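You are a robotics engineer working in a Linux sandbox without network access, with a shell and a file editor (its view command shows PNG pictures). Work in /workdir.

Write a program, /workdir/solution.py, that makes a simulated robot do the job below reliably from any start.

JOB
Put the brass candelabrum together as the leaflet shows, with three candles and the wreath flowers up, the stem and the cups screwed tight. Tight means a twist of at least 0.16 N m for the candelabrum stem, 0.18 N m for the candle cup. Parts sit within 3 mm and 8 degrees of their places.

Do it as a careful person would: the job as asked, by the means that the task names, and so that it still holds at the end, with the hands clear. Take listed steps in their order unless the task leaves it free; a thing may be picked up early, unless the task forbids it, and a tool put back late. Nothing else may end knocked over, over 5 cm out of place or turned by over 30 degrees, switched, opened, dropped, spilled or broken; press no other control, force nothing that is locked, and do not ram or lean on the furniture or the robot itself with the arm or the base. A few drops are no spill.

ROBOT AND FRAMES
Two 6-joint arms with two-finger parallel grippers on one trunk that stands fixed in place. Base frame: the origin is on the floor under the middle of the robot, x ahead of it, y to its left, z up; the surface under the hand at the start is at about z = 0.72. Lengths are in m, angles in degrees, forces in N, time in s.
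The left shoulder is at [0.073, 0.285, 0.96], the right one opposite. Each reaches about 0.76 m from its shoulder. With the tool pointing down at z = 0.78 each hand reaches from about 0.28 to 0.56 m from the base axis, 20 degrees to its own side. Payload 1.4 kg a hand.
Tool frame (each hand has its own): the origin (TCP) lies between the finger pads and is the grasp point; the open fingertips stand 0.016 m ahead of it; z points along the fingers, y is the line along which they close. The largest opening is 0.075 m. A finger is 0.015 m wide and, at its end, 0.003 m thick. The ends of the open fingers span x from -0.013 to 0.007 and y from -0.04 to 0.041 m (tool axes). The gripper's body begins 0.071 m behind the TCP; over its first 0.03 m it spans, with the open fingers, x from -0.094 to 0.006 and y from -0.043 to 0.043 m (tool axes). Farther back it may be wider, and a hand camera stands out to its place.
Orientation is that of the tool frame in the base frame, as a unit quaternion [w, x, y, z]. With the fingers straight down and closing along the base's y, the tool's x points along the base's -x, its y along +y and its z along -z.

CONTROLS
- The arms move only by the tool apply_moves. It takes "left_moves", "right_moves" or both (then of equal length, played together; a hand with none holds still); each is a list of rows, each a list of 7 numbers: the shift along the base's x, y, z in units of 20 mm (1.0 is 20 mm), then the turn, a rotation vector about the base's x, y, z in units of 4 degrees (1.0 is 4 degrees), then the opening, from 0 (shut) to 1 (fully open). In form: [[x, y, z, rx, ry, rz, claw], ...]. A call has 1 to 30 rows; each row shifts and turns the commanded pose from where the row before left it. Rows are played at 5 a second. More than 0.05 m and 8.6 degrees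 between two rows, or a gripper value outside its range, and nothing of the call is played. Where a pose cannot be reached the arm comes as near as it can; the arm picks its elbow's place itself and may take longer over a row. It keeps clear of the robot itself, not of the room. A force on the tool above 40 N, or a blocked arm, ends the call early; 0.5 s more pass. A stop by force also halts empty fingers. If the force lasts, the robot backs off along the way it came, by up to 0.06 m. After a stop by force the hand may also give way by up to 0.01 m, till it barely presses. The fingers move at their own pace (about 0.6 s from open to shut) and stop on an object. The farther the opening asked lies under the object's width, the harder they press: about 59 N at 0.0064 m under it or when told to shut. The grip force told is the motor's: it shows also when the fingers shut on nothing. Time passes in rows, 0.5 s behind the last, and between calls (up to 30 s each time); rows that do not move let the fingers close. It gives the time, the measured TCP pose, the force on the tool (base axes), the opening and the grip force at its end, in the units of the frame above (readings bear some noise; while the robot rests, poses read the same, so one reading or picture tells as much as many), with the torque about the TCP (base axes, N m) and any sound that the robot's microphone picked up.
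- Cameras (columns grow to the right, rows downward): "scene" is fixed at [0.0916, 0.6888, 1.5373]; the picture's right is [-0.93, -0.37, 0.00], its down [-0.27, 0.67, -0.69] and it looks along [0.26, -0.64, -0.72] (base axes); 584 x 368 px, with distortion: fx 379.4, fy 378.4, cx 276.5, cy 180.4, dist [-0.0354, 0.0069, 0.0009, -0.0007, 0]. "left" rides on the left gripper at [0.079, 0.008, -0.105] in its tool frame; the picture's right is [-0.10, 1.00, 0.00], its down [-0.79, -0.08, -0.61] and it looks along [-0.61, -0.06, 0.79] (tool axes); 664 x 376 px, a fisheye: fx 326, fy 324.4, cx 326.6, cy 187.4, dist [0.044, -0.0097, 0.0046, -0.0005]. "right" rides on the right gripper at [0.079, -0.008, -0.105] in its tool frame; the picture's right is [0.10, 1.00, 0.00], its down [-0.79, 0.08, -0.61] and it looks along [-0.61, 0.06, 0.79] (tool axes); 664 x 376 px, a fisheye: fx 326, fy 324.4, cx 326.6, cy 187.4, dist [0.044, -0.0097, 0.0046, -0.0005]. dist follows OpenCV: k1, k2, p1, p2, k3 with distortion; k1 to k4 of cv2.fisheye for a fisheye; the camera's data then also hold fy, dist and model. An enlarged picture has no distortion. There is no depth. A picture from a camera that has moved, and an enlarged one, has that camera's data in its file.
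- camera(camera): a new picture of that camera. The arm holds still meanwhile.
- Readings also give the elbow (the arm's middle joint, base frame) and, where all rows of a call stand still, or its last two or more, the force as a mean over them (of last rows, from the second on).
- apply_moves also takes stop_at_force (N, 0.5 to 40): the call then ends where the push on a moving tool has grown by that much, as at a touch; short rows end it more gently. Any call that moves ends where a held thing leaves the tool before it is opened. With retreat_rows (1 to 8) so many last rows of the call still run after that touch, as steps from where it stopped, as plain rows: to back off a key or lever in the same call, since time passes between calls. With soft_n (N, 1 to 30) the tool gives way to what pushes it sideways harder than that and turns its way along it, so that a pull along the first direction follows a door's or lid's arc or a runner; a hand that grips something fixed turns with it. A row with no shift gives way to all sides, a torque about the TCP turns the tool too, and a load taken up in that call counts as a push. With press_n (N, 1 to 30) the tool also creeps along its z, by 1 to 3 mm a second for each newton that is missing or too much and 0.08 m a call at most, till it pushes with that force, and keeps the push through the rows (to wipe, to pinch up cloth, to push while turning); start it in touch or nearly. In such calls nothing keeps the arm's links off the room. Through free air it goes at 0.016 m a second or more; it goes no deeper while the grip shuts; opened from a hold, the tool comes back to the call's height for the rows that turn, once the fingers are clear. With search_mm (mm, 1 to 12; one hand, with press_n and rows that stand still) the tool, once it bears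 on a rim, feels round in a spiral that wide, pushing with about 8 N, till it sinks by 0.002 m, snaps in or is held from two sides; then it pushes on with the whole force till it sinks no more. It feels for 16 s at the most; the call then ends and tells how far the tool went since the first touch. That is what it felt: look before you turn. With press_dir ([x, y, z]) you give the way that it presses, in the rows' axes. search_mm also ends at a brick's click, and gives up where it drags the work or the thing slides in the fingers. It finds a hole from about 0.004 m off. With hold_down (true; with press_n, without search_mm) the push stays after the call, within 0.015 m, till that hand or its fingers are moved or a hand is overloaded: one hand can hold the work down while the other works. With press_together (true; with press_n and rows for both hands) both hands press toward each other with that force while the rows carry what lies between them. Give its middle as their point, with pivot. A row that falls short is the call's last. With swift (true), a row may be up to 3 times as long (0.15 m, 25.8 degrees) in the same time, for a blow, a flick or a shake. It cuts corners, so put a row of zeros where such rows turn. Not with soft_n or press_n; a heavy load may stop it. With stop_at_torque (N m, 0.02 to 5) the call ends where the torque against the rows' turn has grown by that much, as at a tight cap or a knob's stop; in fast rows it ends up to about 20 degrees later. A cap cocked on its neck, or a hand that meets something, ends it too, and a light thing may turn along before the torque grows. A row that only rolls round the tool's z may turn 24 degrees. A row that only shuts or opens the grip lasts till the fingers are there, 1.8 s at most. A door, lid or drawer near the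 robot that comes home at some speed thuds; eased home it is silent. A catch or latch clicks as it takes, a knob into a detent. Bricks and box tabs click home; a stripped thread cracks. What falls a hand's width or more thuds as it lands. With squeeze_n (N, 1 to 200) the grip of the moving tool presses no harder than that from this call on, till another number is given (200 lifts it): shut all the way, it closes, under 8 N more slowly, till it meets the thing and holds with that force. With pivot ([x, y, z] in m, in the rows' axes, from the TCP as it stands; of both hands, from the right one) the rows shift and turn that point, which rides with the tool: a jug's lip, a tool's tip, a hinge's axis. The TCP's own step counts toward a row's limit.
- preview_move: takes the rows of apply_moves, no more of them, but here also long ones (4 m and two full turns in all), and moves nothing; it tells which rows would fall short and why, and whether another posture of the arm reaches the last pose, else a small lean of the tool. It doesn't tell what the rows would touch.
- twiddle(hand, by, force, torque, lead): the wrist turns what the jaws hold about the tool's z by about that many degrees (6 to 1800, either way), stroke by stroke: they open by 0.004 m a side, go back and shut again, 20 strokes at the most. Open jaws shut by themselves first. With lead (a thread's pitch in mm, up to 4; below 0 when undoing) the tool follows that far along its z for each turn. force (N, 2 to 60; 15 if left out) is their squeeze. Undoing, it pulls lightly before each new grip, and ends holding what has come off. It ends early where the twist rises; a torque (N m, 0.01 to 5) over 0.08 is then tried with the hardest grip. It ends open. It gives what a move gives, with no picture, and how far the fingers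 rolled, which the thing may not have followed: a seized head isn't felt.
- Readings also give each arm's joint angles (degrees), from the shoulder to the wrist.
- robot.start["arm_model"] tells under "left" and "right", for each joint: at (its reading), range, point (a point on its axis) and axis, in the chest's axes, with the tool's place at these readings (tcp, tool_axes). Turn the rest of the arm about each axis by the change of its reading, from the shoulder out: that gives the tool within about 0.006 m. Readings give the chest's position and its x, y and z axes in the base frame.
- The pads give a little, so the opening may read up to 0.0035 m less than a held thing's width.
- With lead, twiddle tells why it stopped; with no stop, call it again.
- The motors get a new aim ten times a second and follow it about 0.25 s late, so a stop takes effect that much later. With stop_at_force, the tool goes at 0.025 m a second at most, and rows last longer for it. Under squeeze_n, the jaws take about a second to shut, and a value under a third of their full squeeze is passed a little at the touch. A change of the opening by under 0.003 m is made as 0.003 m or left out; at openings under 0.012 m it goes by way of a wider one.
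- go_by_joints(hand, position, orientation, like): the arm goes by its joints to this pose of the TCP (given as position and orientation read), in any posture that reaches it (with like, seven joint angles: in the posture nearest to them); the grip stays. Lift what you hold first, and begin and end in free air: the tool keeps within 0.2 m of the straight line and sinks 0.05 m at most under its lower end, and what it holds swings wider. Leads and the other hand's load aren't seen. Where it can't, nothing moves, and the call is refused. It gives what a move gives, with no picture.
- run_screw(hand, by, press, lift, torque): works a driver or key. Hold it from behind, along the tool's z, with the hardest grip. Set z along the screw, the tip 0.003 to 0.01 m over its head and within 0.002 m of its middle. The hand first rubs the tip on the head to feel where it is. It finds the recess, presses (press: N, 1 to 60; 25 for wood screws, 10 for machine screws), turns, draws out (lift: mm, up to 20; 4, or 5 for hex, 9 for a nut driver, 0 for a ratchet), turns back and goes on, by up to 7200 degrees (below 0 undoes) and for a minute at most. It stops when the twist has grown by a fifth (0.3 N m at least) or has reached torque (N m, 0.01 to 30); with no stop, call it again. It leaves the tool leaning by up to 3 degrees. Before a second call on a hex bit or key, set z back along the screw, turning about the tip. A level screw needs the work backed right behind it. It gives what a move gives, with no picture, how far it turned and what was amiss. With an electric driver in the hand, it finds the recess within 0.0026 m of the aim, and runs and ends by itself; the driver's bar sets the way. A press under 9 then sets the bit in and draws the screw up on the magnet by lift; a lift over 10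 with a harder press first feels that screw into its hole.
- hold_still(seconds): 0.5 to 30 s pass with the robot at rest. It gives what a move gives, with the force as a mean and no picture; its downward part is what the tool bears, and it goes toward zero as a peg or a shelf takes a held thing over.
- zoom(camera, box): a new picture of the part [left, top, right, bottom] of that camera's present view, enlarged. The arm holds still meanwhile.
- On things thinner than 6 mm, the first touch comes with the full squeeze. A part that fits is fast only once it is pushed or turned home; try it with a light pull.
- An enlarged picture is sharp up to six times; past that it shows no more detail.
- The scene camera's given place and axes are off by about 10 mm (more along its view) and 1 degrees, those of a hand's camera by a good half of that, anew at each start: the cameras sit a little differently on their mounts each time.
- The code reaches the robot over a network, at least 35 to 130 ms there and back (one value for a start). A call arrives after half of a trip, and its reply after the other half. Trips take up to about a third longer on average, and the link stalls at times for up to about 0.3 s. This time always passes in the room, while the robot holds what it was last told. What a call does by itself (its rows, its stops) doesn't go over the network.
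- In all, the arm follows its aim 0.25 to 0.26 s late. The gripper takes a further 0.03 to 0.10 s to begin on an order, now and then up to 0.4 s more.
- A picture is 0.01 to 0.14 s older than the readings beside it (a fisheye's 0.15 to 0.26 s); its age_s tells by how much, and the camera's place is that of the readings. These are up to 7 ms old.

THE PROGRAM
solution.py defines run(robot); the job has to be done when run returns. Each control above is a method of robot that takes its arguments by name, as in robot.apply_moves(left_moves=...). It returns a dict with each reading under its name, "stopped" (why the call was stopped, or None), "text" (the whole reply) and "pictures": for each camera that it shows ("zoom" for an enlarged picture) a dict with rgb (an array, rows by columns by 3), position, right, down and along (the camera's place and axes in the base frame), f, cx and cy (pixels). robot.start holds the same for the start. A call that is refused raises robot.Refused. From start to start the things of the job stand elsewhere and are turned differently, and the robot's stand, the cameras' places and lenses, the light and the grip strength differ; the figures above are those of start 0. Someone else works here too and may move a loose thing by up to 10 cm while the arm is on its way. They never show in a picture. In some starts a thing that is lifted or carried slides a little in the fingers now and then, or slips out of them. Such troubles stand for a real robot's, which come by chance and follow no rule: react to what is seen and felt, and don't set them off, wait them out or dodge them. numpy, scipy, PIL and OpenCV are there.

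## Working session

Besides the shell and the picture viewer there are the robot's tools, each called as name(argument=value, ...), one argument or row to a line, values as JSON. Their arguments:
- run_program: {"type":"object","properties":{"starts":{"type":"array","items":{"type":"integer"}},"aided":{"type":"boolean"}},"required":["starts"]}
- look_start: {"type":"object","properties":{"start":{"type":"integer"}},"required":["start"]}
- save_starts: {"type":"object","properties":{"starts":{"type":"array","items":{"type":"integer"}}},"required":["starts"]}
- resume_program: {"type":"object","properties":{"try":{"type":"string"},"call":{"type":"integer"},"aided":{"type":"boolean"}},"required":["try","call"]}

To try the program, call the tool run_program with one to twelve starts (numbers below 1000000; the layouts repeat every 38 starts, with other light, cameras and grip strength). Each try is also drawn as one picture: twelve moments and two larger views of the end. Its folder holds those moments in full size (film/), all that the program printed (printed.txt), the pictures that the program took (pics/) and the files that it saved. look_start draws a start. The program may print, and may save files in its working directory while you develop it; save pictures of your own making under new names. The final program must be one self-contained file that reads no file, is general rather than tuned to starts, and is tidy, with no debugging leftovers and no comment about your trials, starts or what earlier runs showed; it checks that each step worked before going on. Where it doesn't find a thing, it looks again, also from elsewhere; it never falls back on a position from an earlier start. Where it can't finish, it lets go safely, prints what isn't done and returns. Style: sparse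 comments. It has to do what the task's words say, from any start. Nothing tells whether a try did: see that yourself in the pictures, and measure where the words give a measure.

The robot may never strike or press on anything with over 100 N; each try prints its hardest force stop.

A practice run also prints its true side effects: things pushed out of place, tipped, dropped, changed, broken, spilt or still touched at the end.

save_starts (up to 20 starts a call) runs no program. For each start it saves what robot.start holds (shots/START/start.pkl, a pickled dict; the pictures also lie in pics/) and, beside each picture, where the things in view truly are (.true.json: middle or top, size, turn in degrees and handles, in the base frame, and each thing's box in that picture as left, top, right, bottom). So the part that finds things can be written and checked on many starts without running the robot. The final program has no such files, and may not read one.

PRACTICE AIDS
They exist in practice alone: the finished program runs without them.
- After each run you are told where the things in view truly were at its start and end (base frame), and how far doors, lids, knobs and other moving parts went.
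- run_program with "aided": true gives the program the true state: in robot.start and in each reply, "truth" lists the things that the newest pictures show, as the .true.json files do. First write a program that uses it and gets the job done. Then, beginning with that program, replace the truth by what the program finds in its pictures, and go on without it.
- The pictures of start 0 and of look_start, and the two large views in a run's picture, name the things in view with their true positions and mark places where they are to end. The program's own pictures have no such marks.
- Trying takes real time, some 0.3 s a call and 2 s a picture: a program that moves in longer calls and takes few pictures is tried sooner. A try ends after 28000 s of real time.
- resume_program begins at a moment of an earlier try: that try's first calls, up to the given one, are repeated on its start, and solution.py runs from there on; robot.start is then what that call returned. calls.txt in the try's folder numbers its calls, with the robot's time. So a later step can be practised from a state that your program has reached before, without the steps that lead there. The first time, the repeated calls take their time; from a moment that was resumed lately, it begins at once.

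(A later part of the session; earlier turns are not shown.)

```bash
cd /workdir && cat src/g_job.py
```

```text
# ---------------------------------------------------------------- the job

STEPS = [("foot", 0), ("stem", 0), ("wreath", 0), ("cross", 0), ("pan", 1), ("pan", -1), ("pan", 0),
         ("cup", 0), ("cup", 1), ("cup", -1), ("candle", 1), ("candle", -1), ("candle", 0)]
HEIGHTS = {"stem": 0.024, "wreath": 0.006, "cross": 0.097}
STUD_HEIGHTS = {0: 0.117, 1: 0.093, -1: 0.093}
ON_STUD = {"pan": 0.0, "cup": 0.003, "candle": 0.017}
SLIDE = {"stem": 0.008, "wreath": 0.008, "cross": 0.0315, "pan": 0.012, "cup": 0.005, "candle": 0.022}
SHORT = {"stem": 0.004, "cup": 0.004, "wreath": 0.004}
KNOBS = {"stem": (0.076, 0.026), "cup": (0.034, 0.0296)}
PITCH = 0.00125
RUN_UP = 900 * DEG
TIGHT = 0.33


class Job(Hands):
    def __init__(self, robot):
        super().__init__(robot)
        self.foot = self.hidden = self.edge = self.wall = None
        self.mounted, self.done = {}, set()
        self.turned = collections.defaultdict(float)

    # -- the room

    def explore(self):
        """Calibrates the arms and finds the things on the table."""
        for arm in self.arms:
            arm.follow(arm.sweep(PARK))
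        arms = {arm.hand: arm for arm in self.arms}
        seen = {arm.hand: survey(arm) for arm in self.arms}
        self.hidden = {hand: own_fingers(views) for hand, views in seen.items()}
        views = seen["left"] + seen["right"]
        points, *doubt = calibrate(arms, views, self.hidden)
        self.fixtures.append(leaflet(points))
        scan = Scan(views, self.hidden, doubt=0.002)
        recalibrate(arms, views, [part for part in scan.parts(COUNTS) if part.kind not in ("wreath", "pan") and not scan.propped(part)], *doubt)
        keep(views, "survey")
        self.take_in(Scan(views, self.hidden))

    def take_in(self, scan):
        known = [part for part in self.parts if part in (self.foot, *self.mounted.values(), *(arm.part for arm in self.arms))]
        self.parts = known + scan.parts({kind: n - sum(part.kind == kind for part in known) for kind, n in COUNTS.items()}, known)
        self.foot = next((part for part in self.parts if part.kind == "foot"), None)
        self.clutter = scan.clutter(self.parts)
        holders = scan.holders([part for part in self.parts if part not in known])
        self.fixtures += [new for new in holders if distance(np.r_[new.centre[:2], TABLE + 0.004], self.fixtures) > 0]
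        if self.edge is None and self.parts:
            edges = scan.near_edge()
            self.edge, self.wall = max(edges), min(edges) + 0.385
            self.fixtures += surroundings(edges, self.parts)
        log("scene", [(part.kind, np.round(part.middle, 3).tolist(), round(angle(part.axis, Z) / DEG)) for part in self.parts], self.edge, self.wall)

    def look_again(self):
        """Looks over the table from new places, and finds the candelabrum and the loose parts anew."""
        views = []
        for arm in self.arms:
            if arm.part:
                self.park(arm)
        for arm in (arm for arm in self.arms if not arm.part):
            self.park(arm.other)
            arm.grip(OPENING)
            for q in np.clip(SURVEY + self.rng.normal(0, 3 * DEG, SURVEY.shape), LOW + 4 * DEG, HIGH - 4 * DEG):
                solids, skin = self.solids(arm), hand_skin(OPENING)
                if clearance(arm, q, solids, skin) > 0.02 and arm.chain.pose(q)[0][2] > TABLE + 0.13 and route(arm, q, solids, skin) is not None:
                    self.travel(arm, q, rest=2)
                    views.append(arm.look())
            self.park(arm)
        keep(views, "again")
        if len(views) < 4:
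            raise Trouble("the hands find no places to look from")
        if self.foot and all(arm.part is not self.foot for arm in self.arms):
            self.find_candelabrum(Scan(views, self.hidden))
        if all(arm.part is None for arm in self.arms):
            self.take_in(Scan(views, self.hidden, self.built().pieces()[len(SHAPES["foot"]):] if self.mounted else ()))

    def find_candelabrum(self, scan):
        self.level()
        guesses = sorted([*scan.guesses("foot", False), *scan.guesses("wreath", False)], key=lambda pair: -pair[0])
        spins = np.arange(0, 180, 10) * DEG if ("cross", 0) in self.mounted else [0.0]
        others = [part for key, part in self.mounted.items() if key[0] == "wreath"]
        home, best = self.foot.copy(), (0.3, None)
        for p, spin in itertools.product([home.p] + [guess.p for _, guess in guesses[:3]], wrap(2 * np.array(spins)) / 2):
            self.foot.p, self.foot.rot = p, turn(Z * spin) @ home.rot
            self.line_up()
            built = self.built()
            score, = fit([built], scan.nearest(built)[:4], [self.steadiness()], others, 0.008, 6)
            if score > best[0]:
                best = score, built
            if score > 0.55:
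                break
        log("candelabrum", round(best[0], 2), best[1] and (best[1].p - home.p) * 1e3)
        self.foot.p, self.foot.rot = (best[1] or home).p, (best[1] or home).rot
        self.line_up()
        if best[1] is None:
            raise Lost("the candelabrum is not to be seen")

    # -- the candelabrum

    def seat(self, kind, stud=0):
        """Where a part belongs, in the frame of the foot, whose x runs along the cross arm."""
        return X * SPAN * stud + Z * (STUD_HEIGHTS[stud] + ON_STUD[kind] if kind in ON_STUD else HEIGHTS[kind])

    def place_of(self, kind, stud=0):
        return self.foot.p + self.foot.rot @ self.seat(kind, stud)

    def level(self):
        self.foot.p, self.foot.rot = np.r_[self.foot.p[:2], TABLE], swing(self.foot.axis, Z) @ self.foot.rot

    def line_up(self):
        for key, part in self.mounted.items():
            part.p, part.rot = self.place_of(*key), self.foot.rot

    def steadiness(self):
        return spread_of(0.004, 0.002, 0.005, 0.08 if ("cross", 0) in self.mounted else 1e-3)

    def built(self, without=None):
        """What has been put together, but for the wreath, as one part."""
        keys = [key for key, part in self.mounted.items() if key[0] != "wreath" and part is not without]
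        return Part("foot", self.foot.p, self.foot.rot, SHAPES["foot"] + [piece + self.seat(*key) for key in keys for piece in SHAPES[key[0]]])

    def measure(self, arm, part):
        """Finds the candelabrum and a part near it in a picture of each hand; returns whether the part was seen."""
        wreath = part.kind == "wreath"
        views = [hand.zoom(part.at(min(part.height / 4, 0.02)), max(SIZES[part.kind], 0.045) + (0.015 if wreath else 0.005)) for hand in self.arms]
        keep(views, part.kind)
        loose = leeway([1e-5 if hand is arm else 2e-3 for hand in self.arms])
        self.level()
        built, seen = self.built(part), part.copy()
        brass = (self.foot, *self.mounted.values(), part)
        others = [other for other in self.parts if other not in brass or other.kind == "wreath"]
        spread = spread_of(0.003, 0.003, 0.04, 0.1 if part.kind == "cross" else 1e-3)
        if arm.part is part:
            tool = linalg.block_diag(arm.rot, arm.rot)
            spread = tool * np.square([3e-3, 3e-3 if wreath else 3e-4, 3e-3, 0.015, 0.08, 0.015]) @ tool.T
        if wreath:
            base, = fit([built], views, [self.steadiness()], others, loose=loose)
            for v in views:
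                v.p, v.rot = v.fitted
            score = fit_flowers(seen, views, spread_of(0.004, 0.002, 0.04, 1) if arm.part else spread_of(0.005, 0.001, 0.01, 1)) / 8
        else:
            score, base = seek([seen, built], views, [spread, self.steadiness()], others, loose)
        log("  measure", part.kind, round(score, 2), round(base, 2), np.round((seen.middle - part.middle) @ arm.rot * 1e3, 1), np.round(turn_of(swing(part.axis, seen.axis)) @ arm.rot / DEG, 1), "base", np.round((built.p - self.foot.p) * 1e3, 1), np.round(turn_of(built.rot @ self.foot.rot.T) / DEG, 1))
        if base < 0.35:
            raise Lost("the candelabrum is not where it was")
        self.foot.p, self.foot.rot = built.p, built.rot
        self.line_up()
        if score > 0.35:
            part.p, part.rot = seen.p, seen.rot
            if arm.part is part:
                arm.hold = seen.within(*arm.pose)
        return score > 0.35

    def second_view(self, arm, kind, stud):
        """Sets the other hand's camera to look at a seat, across the jaws of this one."""
        skip = [self.foot] + [part for key, part in self.mounted.items() if key[1] == stud or key[0] == "cross"]
        skip += [part for part in self.parts if part is arm.part or norm(part.p - self.place_of(kind, stud)) < 0.02]
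        if kind == "wreath":
            return self.watch(arm.other, self.place_of(kind) + FLOWERS, (46, 62), [part for part in skip if part.kind in ("foot", "wreath")])
        points = np.vstack([ring(self.mouth(kind, stud) + Z * h, Z, 0.016, 4) for h in (-0.012, 0.004)])
        jaws, row = arm.rot[:, 1], self.foot.rot[:, 0] * (kind in ON_STUD)
        self.watch(arm.other, points, (10, 45), skip, lambda along: 2.5 * (1 - np.abs(along @ jaws)) - 2 * along[:, 2] + 1.5 * (along @ row) ** 6)

    def mouth(self, kind, stud):
        """Where a part first meets its stud or cup."""
        return self.place_of(kind, stud) + Z * (SLIDE[kind] + SHORT.get(kind, 0))

    def sits(self, arm, kind, stud, part):
        """Whether a part that has been let go is seen in its place."""
        if not self.measure(arm, part):
            raise Lost(f"the {kind} is not to be seen in its place")
        off = part.p - self.place_of(kind, stud)
        log("  sits", kind, off * 1e3, round(angle(part.axis, Z) / DEG, 1))
        return norm(off[:2]) < 0.002 + 0.001 * (kind != "wreath") and off[2] < 0.003 and angle(part.axis, Z) < 7 * DEG

    # -- where to build

    def spots(self, part, radius):
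        """Free places on the table, with how free each is."""
        xs, ys = np.arange(self.edge + radius + 0.01, self.wall - radius, 0.01), np.arange(-0.4, 0.4, 0.01)
        grid = np.stack(np.meshgrid(xs, ys, TABLE), -1).reshape(-1, 3)
        solids = self.fixtures + self.clutter + [s for other in self.parts if other is not part for s in solids_of(other)]
        room = np.minimum(distance(grid + Z * 0.004, solids, radius + 0.04), distance(grid + Z * 0.03, solids, radius + 0.04))
        return grid[room > radius], room[room > radius] - radius

    def stud_cost(self, p):
        """How ill places suit a stud: for reach, and for what stands or lies around them."""
        small = [part for part in self.parts if part.kind in ON_STUD]
        reach = np.array([norm((p - arm.chain.points[0])[..., :2]) for arm in self.arms])
        supplier = int(sum(part.p[1] for part in small) < 0)
        cost = np.maximum(reach.min(0) / 0.04 - 10.5, 0) ** 2 + np.maximum(reach[supplier] / 0.08 - 5.5, 0) ** 2
        cost += np.maximum(8 - p[..., 0] / 0.04, 0) ** 2 + np.maximum(3 - (self.wall - p[..., 0]) / 0.04, 0) ** 2
        for part in small:
            cost += np.maximum((3.4 if part.kind == "candle" else 2.4) - norm((p - part.middle)[..., :2]) / 0.04, 0) ** 2 / 2
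        return cost

    def cross_cost(self, p):
        return sum(self.stud_cost(p[..., None, :] + s * SPAN * heading(YAWS)) for s in (1, -1))

    def set_foot(self):
        """Moves the foot to where both hands can work on it, unless it is there."""
        for _ in range(4):
            spots, free = self.spots(self.foot, SIZES["foot"] + 0.008)
            spots, free = np.vstack([self.foot.p, spots]), np.r_[0.01, free]
            reach = np.max([norm((spots - arm.chain.points[0])[:, :2]) for arm in self.arms], 0)
            cost = 2 * self.stud_cost(spots) + self.cross_cost(spots).min(1) + np.maximum(reach / 0.04 - 11, 0) ** 2 + np.maximum(1 - free / 0.025, 0)
            best = 1 + np.argsort(cost[1:])[:30]
            log("spot", np.round(spots[0], 3), round(cost[0], 1), np.round(spots[best[:1]], 3), cost[best[:1]])
            arm = next((arm for arm in self.arms if arm.part), None)
            if not arm and cost[0] < cost.min() + 1.5:
                return
            p, rot = spots[best].repeat(12, 0), np.tile(turn(np.outer(YAWS[::3], Z)), (len(best), 1, 1))
            if not arm:
                plan = self.plan(self.foot, p, rot, cost[best].repeat(12))
                if plan is None:
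                    return
                if not self.pick(plan.arm, self.foot, plan.hold):
                    continue
                arm = plan.arm
            self.set_down(arm, self.goal_for(arm, p, rot, cost[best].repeat(12), 0.04))
            return self.refine(self.foot, arm.zoom(self.foot.middle, 0.08))
        raise Trouble("the foot could not be picked up")

    # -- fetching

    def goals(self, kind, stud):
        """The poses in which a part may be brought to its seat, their extra costs and the height it comes from."""
        rot = turn(np.outer(YAWS, Z))
        p = np.tile(self.place_of(kind, stud) + Z * SHORT.get(kind, 0), (len(rot), 1))
        return p, rot, self.cross_cost(self.foot.p) if kind == "cross" else 0.0, 0.135 if kind == "wreath" else 0.02 + SLIDE[kind]

    def goal_for(self, arm, p, rot, extra, rise):
        """The best of the poses for the part as it is held; if there is none, the part is put back."""
        kind = arm.part.kind
        cost = rate(arm, *tool_for(arm.hold, p, rot), self.solids(arm, other=PARK), hand_skin(GRIPS[kind].release) - [0, 0, 0, 0.002], extra, rise)
        if not np.isfinite(cost.min()):
            self.set_down(arm, arm.origin)
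            raise Trouble(f"the {kind} can't be brought to its place as it is held")
        return Part(kind, p[cost.argmin()], rot[cost.argmin()])

    def restage(self, part, p, rot, extra, rise, more=()):
        """A plan to lay a part down where it can be gripped so as to bring it to one of the poses."""
        spots, free = self.spots(part, SIZES[part.kind] + 0.008)
        flat = lies(part)
        model = Part(part.kind, Z * (TABLE + flat * POSES[part.kind, flat][0]), lying(0) if flat else np.eye(3))
        tool_p, tool_rot, against = grasps(model)
        usable = np.flatnonzero(np.isfinite(against) & (np.abs(tool_rot[:, 0, 1]) < 0.01) & (tool_rot[:, 1, 1] > (-1.1 if flat else 0)) & (np.abs(tool_rot[:, 2, 1]) < 0.3))
        skin = hand_skin(GRIPS[part.kind].opening)
        found = []
        for arm, k in itertools.product(self.arms, usable if len(spots) else ()):
            hold, solids = model.within(tool_p[k], tool_rot[k]), self.solids(arm, [part], PARK)
            after = against[k] + rate(arm, *tool_for(hold, p, rot), solids, skin, extra, rise).min()
            if np.isfinite(after):
                at, rots = self.rng.integers(len(spots), size=500), turn(np.outer(self.rng.uniform(-np.pi, np.pi, 500), Z)) @ model.rot
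                places = spots[at] + (model.p[2] - TABLE) * Z - flat * rots[:, :, 2] * part.height / 2
                wide = skin + [0, 0, 0, 0.003] * (skin[:, 3:] > 0.0025)
                cost = rate(arm, *tool_for(hold, places, rots), [*solids, *more], wide, after + 0.5 * np.maximum(1 - free[at] / 0.03, 0) ** 2, most=60)
                found += [(cost[j], places[j], rots[j]) for j in np.flatnonzero(np.isfinite(cost))]
        if not found:
            return None
        cost, places, rots = (np.array(a) for a in zip(*sorted(found, key=lambda f: f[0])[:300]))
        if flat:
            part.rot = swing(lying(np.arctan2(part.axis[1], part.axis[0]))[:, 2], part.axis) @ lying(np.arctan2(part.axis[1], part.axis[0]))
        return self.plan(part, places, rots, 1.5 * cost)

    def make_room(self):
        """Moves the small parts that would be hard to get at once the cross arm is on."""
        crown = drum(self.foot.at(0.06), self.foot.at(0.135), SPAN + 0.027)
        for part in [part for part in self.parts if part.kind in ("pan", "cup") and norm((part.p - self.foot.p)[:2]) < 0.25]:
            if self.grip_cost(part, [crown]) > min(self.grip_cost(part) + 1.5, 9):
                plan = self.restage(part, *self.goals(part.kind, 0), [crown])
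                log("room", part.kind, part.p, plan and plan.goal.p)
                if plan and self.pick(plan.arm, part, plan.hold):
                    self.set_down(plan.arm, plan.goal)

    def grip_cost(self, part, more=()):
        p, rot, against = grasps(part)
        skin = hand_skin(GRIPS[part.kind].opening)
        return min(rate(arm, p, rot, [*self.solids(arm, other=PARK), *more], skin, against).min() for arm in self.arms)

    def fetch(self, kind, stud):
        """Picks up a loose part of a kind; returns the arm that holds it."""
        for attempt in range(6):
            goals = self.goals(kind, stud)
            loose = [part for part in self.parts if part.kind == kind and part not in self.mounted.values()]
            loose = [part for part in loose if norm(part.p - self.place_of(kind, stud)) < 0.04] or loose
            if not loose:
                raise Lost(f"no loose {kind} is to be seen")
            plans = [(plan.cost, True, plan, part) for part in loose if (plan := self.plan(part, *goals))]
            if kind != "cross" and (not plans or attempt == 0 and min(plan[0] for plan in plans) > 2.5):
                plans += [(plan.cost + 0.5, False, plan, part) for part in loose if (plan := self.restage(part, *goals))]
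            if not plans:
                raise Trouble(f"neither hand can bring a {kind} to its place")
            _, direct, plan, part = min(plans, key=lambda plan: plan[0])
            log("plan" if direct else "restage", kind, stud, [round(plan[0], 2) for plan in plans], plan.arm.hand, plan.goal.p, plan.goal.axis)
            if self.pick(plan.arm, part, plan.hold):
                if direct:
                    return plan.arm
                self.set_down(plan.arm, plan.goal)
        raise Trouble(f"the {kind} could not be picked up")

    # -- fitting together

    def carry(self, arm, p, **options):
        """Moves the held part, upright, in a straight line."""
        part = arm.part
        arm.move(*tool_for(arm.hold, p, swing(part.axis, Z) @ part.rot), **options)
        self.check_hold(arm)

    def lay_wreath(self, arm):
        """Centres the held wreath just above the foot."""
        wreath = arm.part
        for attempt in range(16):
            aim = self.place_of("wreath") + Z * SHORT["wreath"]
            if attempt and norm((wreath.p - aim)[:2]) < 0.0007 + 5e-5 * attempt and abs(wreath.p[2] - aim[2]) < 0.0025:
                self.measure(arm, wreath)
                log("  wreath", attempt, (wreath.p - self.place_of("wreath")) * 1e3)
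                if norm((wreath.p - self.place_of("wreath"))[:2]) < 0.0012:
                    return
            elif not attempt:
                self.measure(arm, wreath)
            self.carry(arm, self.place_of("wreath") + Z * SHORT["wreath"], step=0.004, rest=1)

    def insert(self, arm, kind, stud):
        """Lowers the held part onto its stud or into its cup, pecking at the likeliest places till it goes in."""
        part, depth = arm.part, SLIDE[kind]
        grid = np.stack(np.meshgrid(*[np.arange(-0.005, 0.0051, 0.0004)] * 2, 0.0), -1)[:, :, 0]
        for attempt in range(24):
            if attempt % 6 == 0:
                self.measure(arm, part)
                chance = (1 + (norm(grid) / (0.002 + 5e-5 * attempt)) ** 2) ** -3
            mouth = self.mouth(kind, stud)
            aim = mouth + grid.reshape(-1, 3)[ndimage.gaussian_filter(chance, 2).argmax()]
            self.carry(arm, aim + Z * 0.003, step=0.003, rest=1)
            self.carry(arm, aim - Z * 0.007, step=0.0015, rest=1, free=False)
            log("  peck", np.round((aim - mouth)[:2] * 1e3, 1), np.round((part.p - mouth) * 1e3, 1), arm.force)
            chance *= 1 - 0.85 * (norm((mouth + grid - part.p)[..., :2]) < 0.001)
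            if part.p[2] < mouth[2] - 0.003:
                self.carry(arm, np.r_[part.p[:2], mouth[2] - depth], step=0.002, rest=1, free=False, push=-2 * Z)
                seen = self.measure(arm, part)
                off = part.p - self.mouth(kind, stud)
                log("  down", np.round(off * 1e3, 1), arm.force, depth)
                if not seen or norm(off[:2]) < 0.003 and off[2] < -0.5 * depth:
                    return
            self.carry(arm, np.r_[part.p[:2], mouth[2] + 0.007], step=0.004, rest=attempt % 6 // 5)
        raise Trouble(f"the {kind} does not go on")

    def stroke_for(self, kind, stud, gap):
        """The arm that can turn a part farthest at a time, and the turns of its hand at both ends of the stroke."""
        p = np.tile(self.place_of(kind, stud) + Z * KNOBS[kind][0], (72, 1))
        choices = []
        for arm in self.arms:
            yaws = np.arange(-180, 180, 5) * DEG - arm.side * arm.chain.solve(p[0], downward(0))[0][0]
            solids = self.solids(arm, [self.mounted[kind, stud]], PARK)
            runs, count = ndimage.label(np.isfinite(rate(arm, p, downward(yaws), solids, hand_skin(gap) + [0, 0, 0, 0.003], rise=0.03)))
            for span in (yaws[runs == k + 1] for k in range(count)):
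                trim = max(np.ptp(span) - 190 * DEG, 0) / 2
                choices.append((np.ptp(span), arm, span[-1] - trim, span[0] + trim))
        width, *choice = max(choices, key=lambda choice: choice[0], default=[0])
        if width < 44 * DEG:
            raise Trouble(f"neither hand can turn the {kind}")
        log("screw", kind, stud, choice[0].hand, round(choice[1] / DEG), round(choice[2] / DEG))
        return choice

    def screw(self, kind, stud):
        """Runs a part down its thread with a light grip, then turns it against its stop till it gives no more."""
        key = kind, stud
        height, width = KNOBS[kind]
        gap = width + 0.014
        arm, first, last = self.stroke_for(kind, stud, gap)

        def knob():
            return self.place_of(kind, stud) + Z * (height + max(SHORT[kind] - self.turned[key] / (2 * np.pi) * PITCH, 0))

        def roll(start, end, step, press=0.0, **options):
            yaws = np.linspace(start, end, int(abs(end - start) / step) + 2)[1:]
            stopped = arm.follow(arm.solve(np.tile(knob(), (len(yaws), 1)), downward(yaws))[0], push=-press * Z, **options)
            middle = (start + end) / 2
            return stopped, middle + wrap(np.arctan2(-arm.rot[1, 0], -arm.rot[0, 0]) - middle)

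        def clasp(force):
            arm.grip(0, force)
            arm.wait(2)
            if abs(arm.gap - width) > 0.004:
                del self.mounted[key], self.turned[key]
                raise Lost(f"the {kind} is not on its stud")

        self.park(arm.other)
        arm.grip(gap)
        self.travel(arm, arm.solve(knob() + Z * 0.03, downward(first))[0], rest=2)
        arm.move(knob(), downward(first), step=0.012, rest=1)
        firm, yaw, press = 0, first, 2 if stud else 14
        while firm < (1 if self.turned[key] > RUN_UP else 3):
            if self.turned[key] > 8 * 2 * np.pi:
                del self.mounted[key], self.turned[key]
                raise Trouble(f"the {kind} turns without getting tight")
            clasp(20)
            stopped, end = roll(yaw, last, 7 * DEG, free=False, stop_at_torque=0.1)
            self.turned[key], yaw = self.turned[key] + yaw - end, end
            log("  stroke", bool(stopped), round(self.turned[key] / DEG), arm.gap, arm.torque, arm.force, np.round((arm.p - knob()) * 1e3, 1))
            for _ in range(4 if stopped else 0):
                if yaw - last < 38 * DEG:
                    arm.grip(gap)
                    _, yaw = roll(yaw, min(first, last + 80 * DEG), 7 * DEG)
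                clasp(50)
                roll(yaw, yaw - DEG, 0.3 * DEG, press, free=False)
                stopped, end = roll(yaw - DEG, yaw - 36 * DEG, 1.25 * DEG, press, free=False, stop_at_torque=TIGHT)
                gain, yaw = yaw - end, end
                self.turned[key] += gain
                log("  tighten", bool(stopped), round(gain / DEG, 1), arm.gap, arm.torque, arm.force)
                if not stopped:
                    roll(yaw, yaw, DEG, free=False)
                    break
                if gain < 5 * DEG:
                    firm += 1
                    break
            arm.grip(gap)
            if firm < (1 if self.turned[key] > RUN_UP else 3):
                _, yaw = roll(yaw, first, 7 * DEG)
        self.withdraw(arm)

    def put_on(self, kind, stud):
        """Brings a part to its seat and lets it go; returns whether it sits."""
        arm = next((arm for arm in self.arms if arm.part), None) or self.fetch(kind, stud)
        part, goals = arm.part, self.goals(kind, stud)
        self.park(arm.other)
        self.bring(arm, self.goal_for(arm, *goals), goals[-1])
        self.carry(arm, self.mouth(kind, stud) + Z * (0 if kind == "wreath" else 0.008), step=0.012, rest=1)
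        self.second_view(arm, kind, stud)
        if kind == "wreath":
            self.lay_wreath(arm)
        else:
            self.insert(arm, kind, stud)
        self.let_go(arm)
        part.p[2] = self.place_of(kind, stud)[2]
        if kind not in KNOBS and not self.sits(arm, kind, stud, part):
            return False
        if kind == "cross":
            self.foot.rot = swing(part.axis, self.foot.axis) @ part.rot
        self.mounted[kind, stud] = part
        self.line_up()
        return True

    def install(self, kind, stud):
        if kind == "foot":
            return self.set_foot()
        if kind in ("stem", "cross") and (kind, stud) not in self.mounted and not any(arm.part for arm in self.arms):
            self.make_room()
        if (kind, stud) not in self.mounted and not any(self.put_on(kind, stud) for _ in range(5)):
            raise Trouble(f"the {kind} does not come to sit in its place")
        if kind in KNOBS:
            self.screw(kind, stud)

    # -- the whole

    def recover(self):
        """Gets both hands clear after a setback."""
        for arm in self.arms:
            arm.resync()
            with contextlib.suppress(Lost):
                self.check_hold(arm)
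            if not arm.part and not arm.opening:
                arm.grip(arm.gap + 0.014)
            if clearance(arm, arm.q, self.solids(arm), hand_skin(arm.gap, arm.hold)) < 0.015:
                self.withdraw(arm)

    def work(self, refused):
        stale = any(sum(part.kind == kind for part in self.parts) < n for kind, n in COUNTS.items())
        for _ in range(len(STEPS) + 12):
            step = next((step for step in STEPS if step not in self.done), None)
            if step is None:
                return
            try:
                if stale:
                    self.look_again()
                stale = False
                if self.foot is None:
                    raise Lost("the foot is not to be seen")
                self.install(*step)
                self.done.add(step)
                self.setbacks = 0
                log("== done", step)
            except (Trouble, refused) as trouble:
                log("!! setback", step, trouble)
                stale, self.setbacks = True, self.setbacks + 1
                if self.setbacks > 4:
                    raise
                self.recover()

    def finish(self, refused):
        """Puts back what is still held and takes the hands clear."""
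        with contextlib.suppress(Trouble, refused):
            self.recover()
        for arm in self.arms:
            with contextlib.suppress(Trouble, refused):
                if arm.part:
                    self.set_down(arm, arm.origin)
            with contextlib.suppress(Trouble, refused):
                self.park(arm)


def run(robot):
    job = Job(robot)
    try:
        job.explore()
        job.work(robot.Refused)
    except (Trouble, robot.Refused) as trouble:
        print(f"Stopped: {trouble}.")
    job.finish(robot.Refused)
    left = [kind for kind, stud in STEPS if (kind, stud) not in job.done]
    print("Not done: " + ", ".join(left) + "." if left else "The candelabrum is put together.")
```

```bash
cd /workdir && cat src/a_arm.py
```

```text
"""Assembles the brass candelabrum: stem, wreath, cross arm, drip pans, cups, candles."""
import collections
import contextlib
import itertools

import cv2
import numpy as np
from scipy import linalg, ndimage, optimize, sparse
from scipy.spatial import ConvexHull
from scipy.spatial.transform import Rotation

TABLE = 0.72
X, Y, Z = np.eye(3)
MM = 0.001
DEG = np.pi / 180


class Trouble(Exception):
    """A step did not work."""


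def log(*words):
    print(*words)


def keep(views, tag):
    pass


def unit(v):
    v = np.asarray(v, float)
    return v / (np.linalg.norm(v, axis=-1, keepdims=True) + 1e-12)


def norm(v):
    return np.linalg.norm(v, axis=-1)


def skew(v):
    m = np.zeros(np.shape(v) + (3,))
    m[..., 2, 1], m[..., 0, 2], m[..., 1, 0] = np.moveaxis(v, -1, 0)
    return m - np.swapaxes(m, -1, -2)


def turn(v):
    v = np.asarray(v, float)
    a = norm(v)[..., None, None] + 1e-12
    k = skew(v) / a
    return np.eye(3) + np.sin(a) * k + (1 - np.cos(a)) * (k @ k)


def turn_of(m):
    return Rotation.from_matrix(m).as_rotvec()


def angle(a, b):
    return np.arccos(np.clip((unit(a) * unit(b)).sum(-1), -1, 1))


def swing(a, b):
    """The shortest turn that takes direction a to b."""
    return turn(unit(np.cross(a, b)) * angle(a, b)[..., None])


def wrap(a):
    return (a + np.pi) % (2 * np.pi) - np.pi


def heading(a):
    return np.stack([np.cos(a), np.sin(a), 0 * a], -1)


def downward(yaw, pitch=0.0, roll=0.0):
    """Fingers down with the camera facing along yaw; pitch leans the fingertips that way."""
    yaw, pitch, roll = (np.asarray(a, float)[..., None] for a in (yaw, pitch, roll))
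    return turn(Z * yaw) @ turn(-Y * pitch) @ turn(X * roll) @ np.diag([-1.0, 1.0, -1.0])


# ---------------------------------------------------------------- arms

LOW = np.array([-100, -70, 28, -87, 10, -117]) * DEG
HIGH = np.array([100, 110, 165, 87, 170, 117]) * DEG
LINK_MASS = np.array([1.4, 1.0, 0.45, 0.4, 0.7])
FLEX = np.array([0.0, 0.057, 0.0, 0.34, 0.47, 0.0]) * DEG
PLAY = np.array([0.14, 0.035, 0.03, 0.02, 0.05, 0.035]) * DEG
DROOP = np.array([0.0, 0.0, 0.0, 0.12, 0.055, 0.03]) * DEG
STIFFNESS = np.array([80, 80, 80, 10, 10, 10])
SAG = np.array([0.0, 0.015, 0.015, 0.0, 0.2, 0.0]) * DEG
LAG = np.array([0.25, 0.05, 0.0, 0.27, 0.36, 0.36]) * DEG
LAG_PER_LOAD = np.array([0.0, 0.094, 0.094, 0.12, 0.35, 0.0]) * DEG
SCATTER = 0.2 * DEG
OPENING = 0.075
MASSES = {"foot": (0.85, 0.006), "stem": (0.275, 0.04), "wreath": (0.02, 0.01), "cross": (0.25, -0.01), "pan": (0.04, 0.003),
          "cup": (0.07, 0.014), "candle": (0.04, 0.05)}
MOUNTS = {"left": ([0.07945, 0.00727, -0.10703], [-0.49623, -0.54761, 1.60189]),
          "right": ([0.0799, -0.00825, -0.10427], [-0.53334, -0.48399, 1.41573])}


class Chain:
    """Kinematics of one arm; all methods take stacks of postures."""

    def __init__(self, side):
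        s = self.side = side
        self.points = np.array([[0.06, 0.3 * s, 0.96], [0.08, 0.3 * s, 0.96], [0.08, 0.3 * s, 1.224],
                                [0.02, 0.3 * s, 1.469], [-0.0195, 0.3 * s, 1.543], [0.02, 0.2647 * s, 1.543]])
        self.axes = np.array([-s * Z, Y, Y, Y, -s * X, Y])
        self.tcp = np.array([0.064, 0.1337 * s, 1.543])
        self.tool = np.array([X, s * Z, -s * Y]).T

    def frames(self, q):
        q = np.asarray(q, float)
        steps = turn(self.axes * q[..., None])
        rot, at = np.eye(3), np.broadcast_to(self.points[0], q.shape[:-1] + (3,))
        points, axes = [], []
        for i, link in enumerate(np.diff(np.vstack([self.points, self.tcp]), axis=0)):
            rot = rot @ steps[..., i, :, :]
            points.append(at)
            axes.append(rot @ self.axes[i])
            at = at + rot @ link
        return at, rot @ self.tool, np.stack(points, -2), np.stack(axes, -2)

    def pose(self, q):
        return self.frames(q)[:2]

    def jacobian(self, q, point=None):
        p, _, points, axes = self.frames(q)
        p = p if point is None else point
        return np.swapaxes(np.concatenate([np.cross(axes, p[..., None, :] - points), axes], -1), -1, -2)

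    def solve(self, p, rot):
        """Joint angles for tool poses, and how far they stay from the joints' limits (below 0: out of reach)."""
        s = self.side
        wrist = p - rot @ [0.044, 0, 0.1663] - self.points[0]
        bearing = np.arctan2(wrist[..., 1], wrist[..., 0])
        m = turn(-Z * bearing[..., None]) @ rot @ self.tool.T
        pitch = np.arctan2(-s * m[..., 0, 1], -s * m[..., 2, 1])
        r = np.hypot(wrist[..., 0], wrist[..., 1]) - 0.02 - 0.074 * np.sin(pitch)
        z = wrist[..., 2] - 0.074 * np.cos(pitch)
        upper, fore, crook = 0.264, np.hypot(0.06, 0.245), np.arctan2(0.06, 0.245)
        elbow = np.arccos(np.clip((r * r + z * z - upper ** 2 - fore ** 2) / (2 * upper * fore), -1, 1))
        shoulder = np.arctan2(r, z) - np.arctan2(fore * np.sin(elbow), upper + fore * np.cos(elbow))
        q = np.stack([-s * bearing, shoulder, elbow + crook, wrap(pitch - shoulder - elbow - crook),
                      np.arccos(np.clip(m[..., 1, 1], -1, 1)), np.arctan2(-s * m[..., 1, 0], s * m[..., 1, 2])], -1)
        return q, np.minimum(q - LOW, HIGH - q).min(-1)

    def torque(self, q, point, force):
        """The joint torques from a force at a point given in the tool's frame."""
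        p, rot, points, axes = self.frames(q)
        return (axes * np.cross((p + rot @ point)[..., None, :] - points, force)).sum(-1)

    def weight(self, q):
        """The joint torques from the arm's own weight."""
        p, rot, points, axes = self.frames(q)
        centres = [(points[..., k, :] + points[..., k + 1, :]) / 2 for k in (1, 2, 3)] + [points[..., 5, :], p + rot @ [-0.03, 0, -0.09]]
        return sum((axes * np.cross(centre[..., None, :] - points, -9.81 * mass * Z)).sum(-1) * (np.arange(6) < k + 2)
                   for k, (centre, mass) in enumerate(zip(centres, LINK_MASS)))


def bend(torque):
    """How far the links give beyond the motors."""
    return FLEX * torque + DROOP * np.tanh(torque / 0.05)


class Arm:
    """One arm. Poses are true ones: the readings corrected by the calibration."""

    def __init__(self, robot, hand):
        self.robot, self.hand = robot, hand
        self.side = 1 if hand == "left" else -1
        self.chain = Chain(self.side)
        self.zero = np.zeros(6)
        self.eye, self.eye_rot = np.array(MOUNTS[hand][0]), turn(MOUNTS[hand][1])
        self.lens = robot.start["pictures"].get(hand) or robot.camera(camera=hand)["pictures"][hand]
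        self.other = None
        self.part = self.hold = self.origin = None
        self.push = np.zeros(3)
        self.opening = OPENING
        self.play = np.zeros(6)
        self.motor = None
        self.read(robot.start)
        self.resync()

    def read(self, reply):
        def get(name):
            return np.array(reply[f"{self.hand}_{name}"], float)

        q = np.delete(get("joint angles"), 2) * DEG
        p, rot = self.chain.pose(q)
        told = Rotation.from_quat(np.roll(get("orientation"), -1)).as_matrix()
        weight = np.array([1e4] * 3 + [1.7e3] * 3)
        rows = np.vstack([self.chain.jacobian(q) * weight[:, None], 2e3 * np.eye(6)])
        miss = np.r_[get("position") - p, turn_of(told @ rot.T)] * weight
        q = q + np.linalg.lstsq(rows, np.r_[miss, np.zeros(6)], rcond=None)[0]
        if self.motor is not None:
            self.play = np.clip(self.play - (q - self.motor), -PLAY, PLAY)
        self.motor = q
        self.slack = bend(self.chain.weight(q) + self.burden(q)) + self.play
        self.gap, self.force, self.torque = float(get("finger_gap")), get("contact_force"), get("torque")
        self.grip_force = float(get("grasp_force"))
        self.reply = reply
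        if self.part:
            self.part.place(self.hold, *self.pose)

    def burden(self, q):
        """The joint torques from the held part's weight and from what the hand pushes on."""
        if self.hold is None:
            return self.chain.torque(q, np.zeros(3), -self.push)
        mass, height = MASSES[self.hold.kind]
        return self.chain.torque(q, self.hold.at(height), -9.81 * mass * Z) + self.chain.torque(q, self.hold.p, -self.push)

    @property
    def q(self):
        return self.motor + self.zero + self.slack

    @property
    def pose(self):
        return self.chain.pose(self.q)

    @property
    def p(self):
        return self.pose[0]

    @property
    def rot(self):
        return self.pose[1]

    def rows(self, aims):
        p, rot = self.chain.pose(np.vstack([self.aim, aims]))
        steps = np.c_[np.diff(p, axis=0) / 0.02, turn_of(rot[1:] @ np.swapaxes(rot[:-1], 1, 2)) / (4 * DEG)]
        return [[*step, self.opening / OPENING] for step in steps.tolist()]

    def send(self, rows, **options):
        reply = self.robot.apply_moves(**{f"{self.hand}_moves": rows}, **options)
        self.read(reply)
        return reply["stopped"]

    def resync(self):
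        self.aim, self.doubt = self.motor.copy(), np.full(6, SCATTER ** 2)

    def follow(self, path, rest=0, free=True, push=(0, 0, 0), **options):
        """Plays true postures, leading each joint by what its friction, its load and a push at the end take.

        After a move in free air the belief about the commanded posture is corrected by where the joints landed.
        """
        path = np.atleast_2d(path)
        before, self.push = self.burden(path), np.array(push, float)
        burden = before + (self.burden(path) - before) * np.linspace(0, 1, len(path) + 1)[1:, None]
        torque = self.chain.weight(path) + burden
        goals = path - self.zero - bend(torque)
        gives, lags = burden / STIFFNESS + SAG * (torque - burden), LAG + LAG_PER_LOAD * np.abs(torque)
        aims, at, play, way = [], self.motor, self.play, np.zeros(6)
        for goal, give, lag in zip(goals, gives, lags):
            step = goal - (at + play)
            moves = np.abs(step) > np.where(step * way > 0, 0, 0.1 * DEG)
            way = np.where(moves, np.sign(step), way)
            play = np.where(moves, -way * PLAY, play)
            at = np.where(moves, goal - play, at)
            aims.append(at - give + way * lag)
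        moved = np.abs(at - self.motor) > 2 * SCATTER
        aims = self.spread(aims + aims[-1:] * rest)
        for i in range(0, len(aims), 30):
            stopped = self.send(self.rows(aims[i:i + 30]), **options)
            self.aim, self.doubt = aims[i:i + 30][-1], self.doubt + (0.07 * DEG) ** 2
            if stopped:
                self.resync()
                return stopped
        if free:
            miss = self.motor - at
            self.doubt = np.maximum(self.doubt, miss ** 2 / 2 - 2 * SCATTER ** 2)
            gain = (moved | (np.abs(miss) > 2 * SCATTER)) * self.doubt / (self.doubt + SCATTER ** 2)
            self.aim, self.doubt = self.aim + gain * miss, self.doubt * (1 - gain)
        return None

    def spread(self, aims):
        """Splits steps that are too long for one row."""
        out, last = [], self.aim
        for aim in aims:
            (p0, p1), (r0, r1) = self.chain.pose(np.array([last, aim]))
            n = int(max(norm(p1 - p0) / 0.042, norm(turn_of(r1 @ r0.T)) / (7.5 * DEG))) + 1
            out += list(np.linspace(last, aim, n + 1)[1:])
            last = aim
        return np.array(out)

    def solve(self, p, rot):
        q, room = self.chain.solve(p, rot)
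        return q, np.minimum(room, np.minimum(q - self.zero - LOW, HIGH + self.zero - q).min(-1))

    def line(self, p, rot, step=0.02, start=None):
        """Postures along a straight line to a pose, or None if the arm can't follow it."""
        p0, r0 = self.chain.pose(self.q if start is None else start)
        spin = turn_of(rot @ r0.T)
        n = int(max(norm(p - p0) / step, norm(spin) / (step * 4))) + 1
        t = np.arange(1, n + 1)[:, None] / n
        path, room = self.solve(p0 + t * (p - p0), turn(t * spin) @ r0)
        return path if room.min() > -DEG else None

    def move(self, p, rot=None, step=0.02, **options):
        path = self.line(np.asarray(p, float), self.rot if rot is None else rot, step)
        if path is None:
            raise Trouble(f"the {self.hand} hand cannot reach {np.round(p, 3)}")
        return self.follow(path, **options)

    def sweep(self, q, start=None, pace=1.0):
        """Postures along a straight line in joint space, easing in and out."""
        q0 = self.q if start is None else start
        p, rot = self.chain.pose(np.linspace(q0, q, 9))
        far = norm(np.diff(p, axis=0)).sum() / 0.035
        wide = norm(turn_of(rot[1:] @ np.swapaxes(rot[:-1], 1, 2))).sum() / (7 * DEG)
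        n = int(max(far, wide) * 1.25 / pace) + 2
        t = np.arange(1, n + 1) / n
        return q0 + np.outer(t - 0.4 * np.sin(2 * np.pi * t) / (2 * np.pi), q - q0)

    def grip(self, opening, force=None):
        self.opening = float(np.clip(opening, 0, OPENING))
        options = {} if force is None else {"squeeze_n": force}
        return self.send([[0] * 6 + [self.opening / OPENING]] * 2, **options)

    def wait(self, rows=2):
        return self.send([[0] * 6 + [self.opening / OPENING]] * rows)

    def camera(self):
        p, rot = self.pose
        return p + rot @ self.eye, rot @ self.eye_rot

    def look(self):
        return View(self.robot.camera(camera=self.hand)["pictures"][self.hand], self)

    def zoom(self, point, radius):
        """An enlarged picture of what lies within the radius of a point."""
        lens = View(self.lens, self)
        half = np.clip(radius / norm(point - lens.p) * lens.f[0], 56, lens.size[1] / 2 - 2)
        u, v = np.clip(lens.project(point), half, lens.size - half)
        box = [int(round(k)) for k in (u - half, v - half, u + half, v + half)]
        return View(self.robot.zoom(camera=self.hand, box=box)["pictures"]["zoom"], self)
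```

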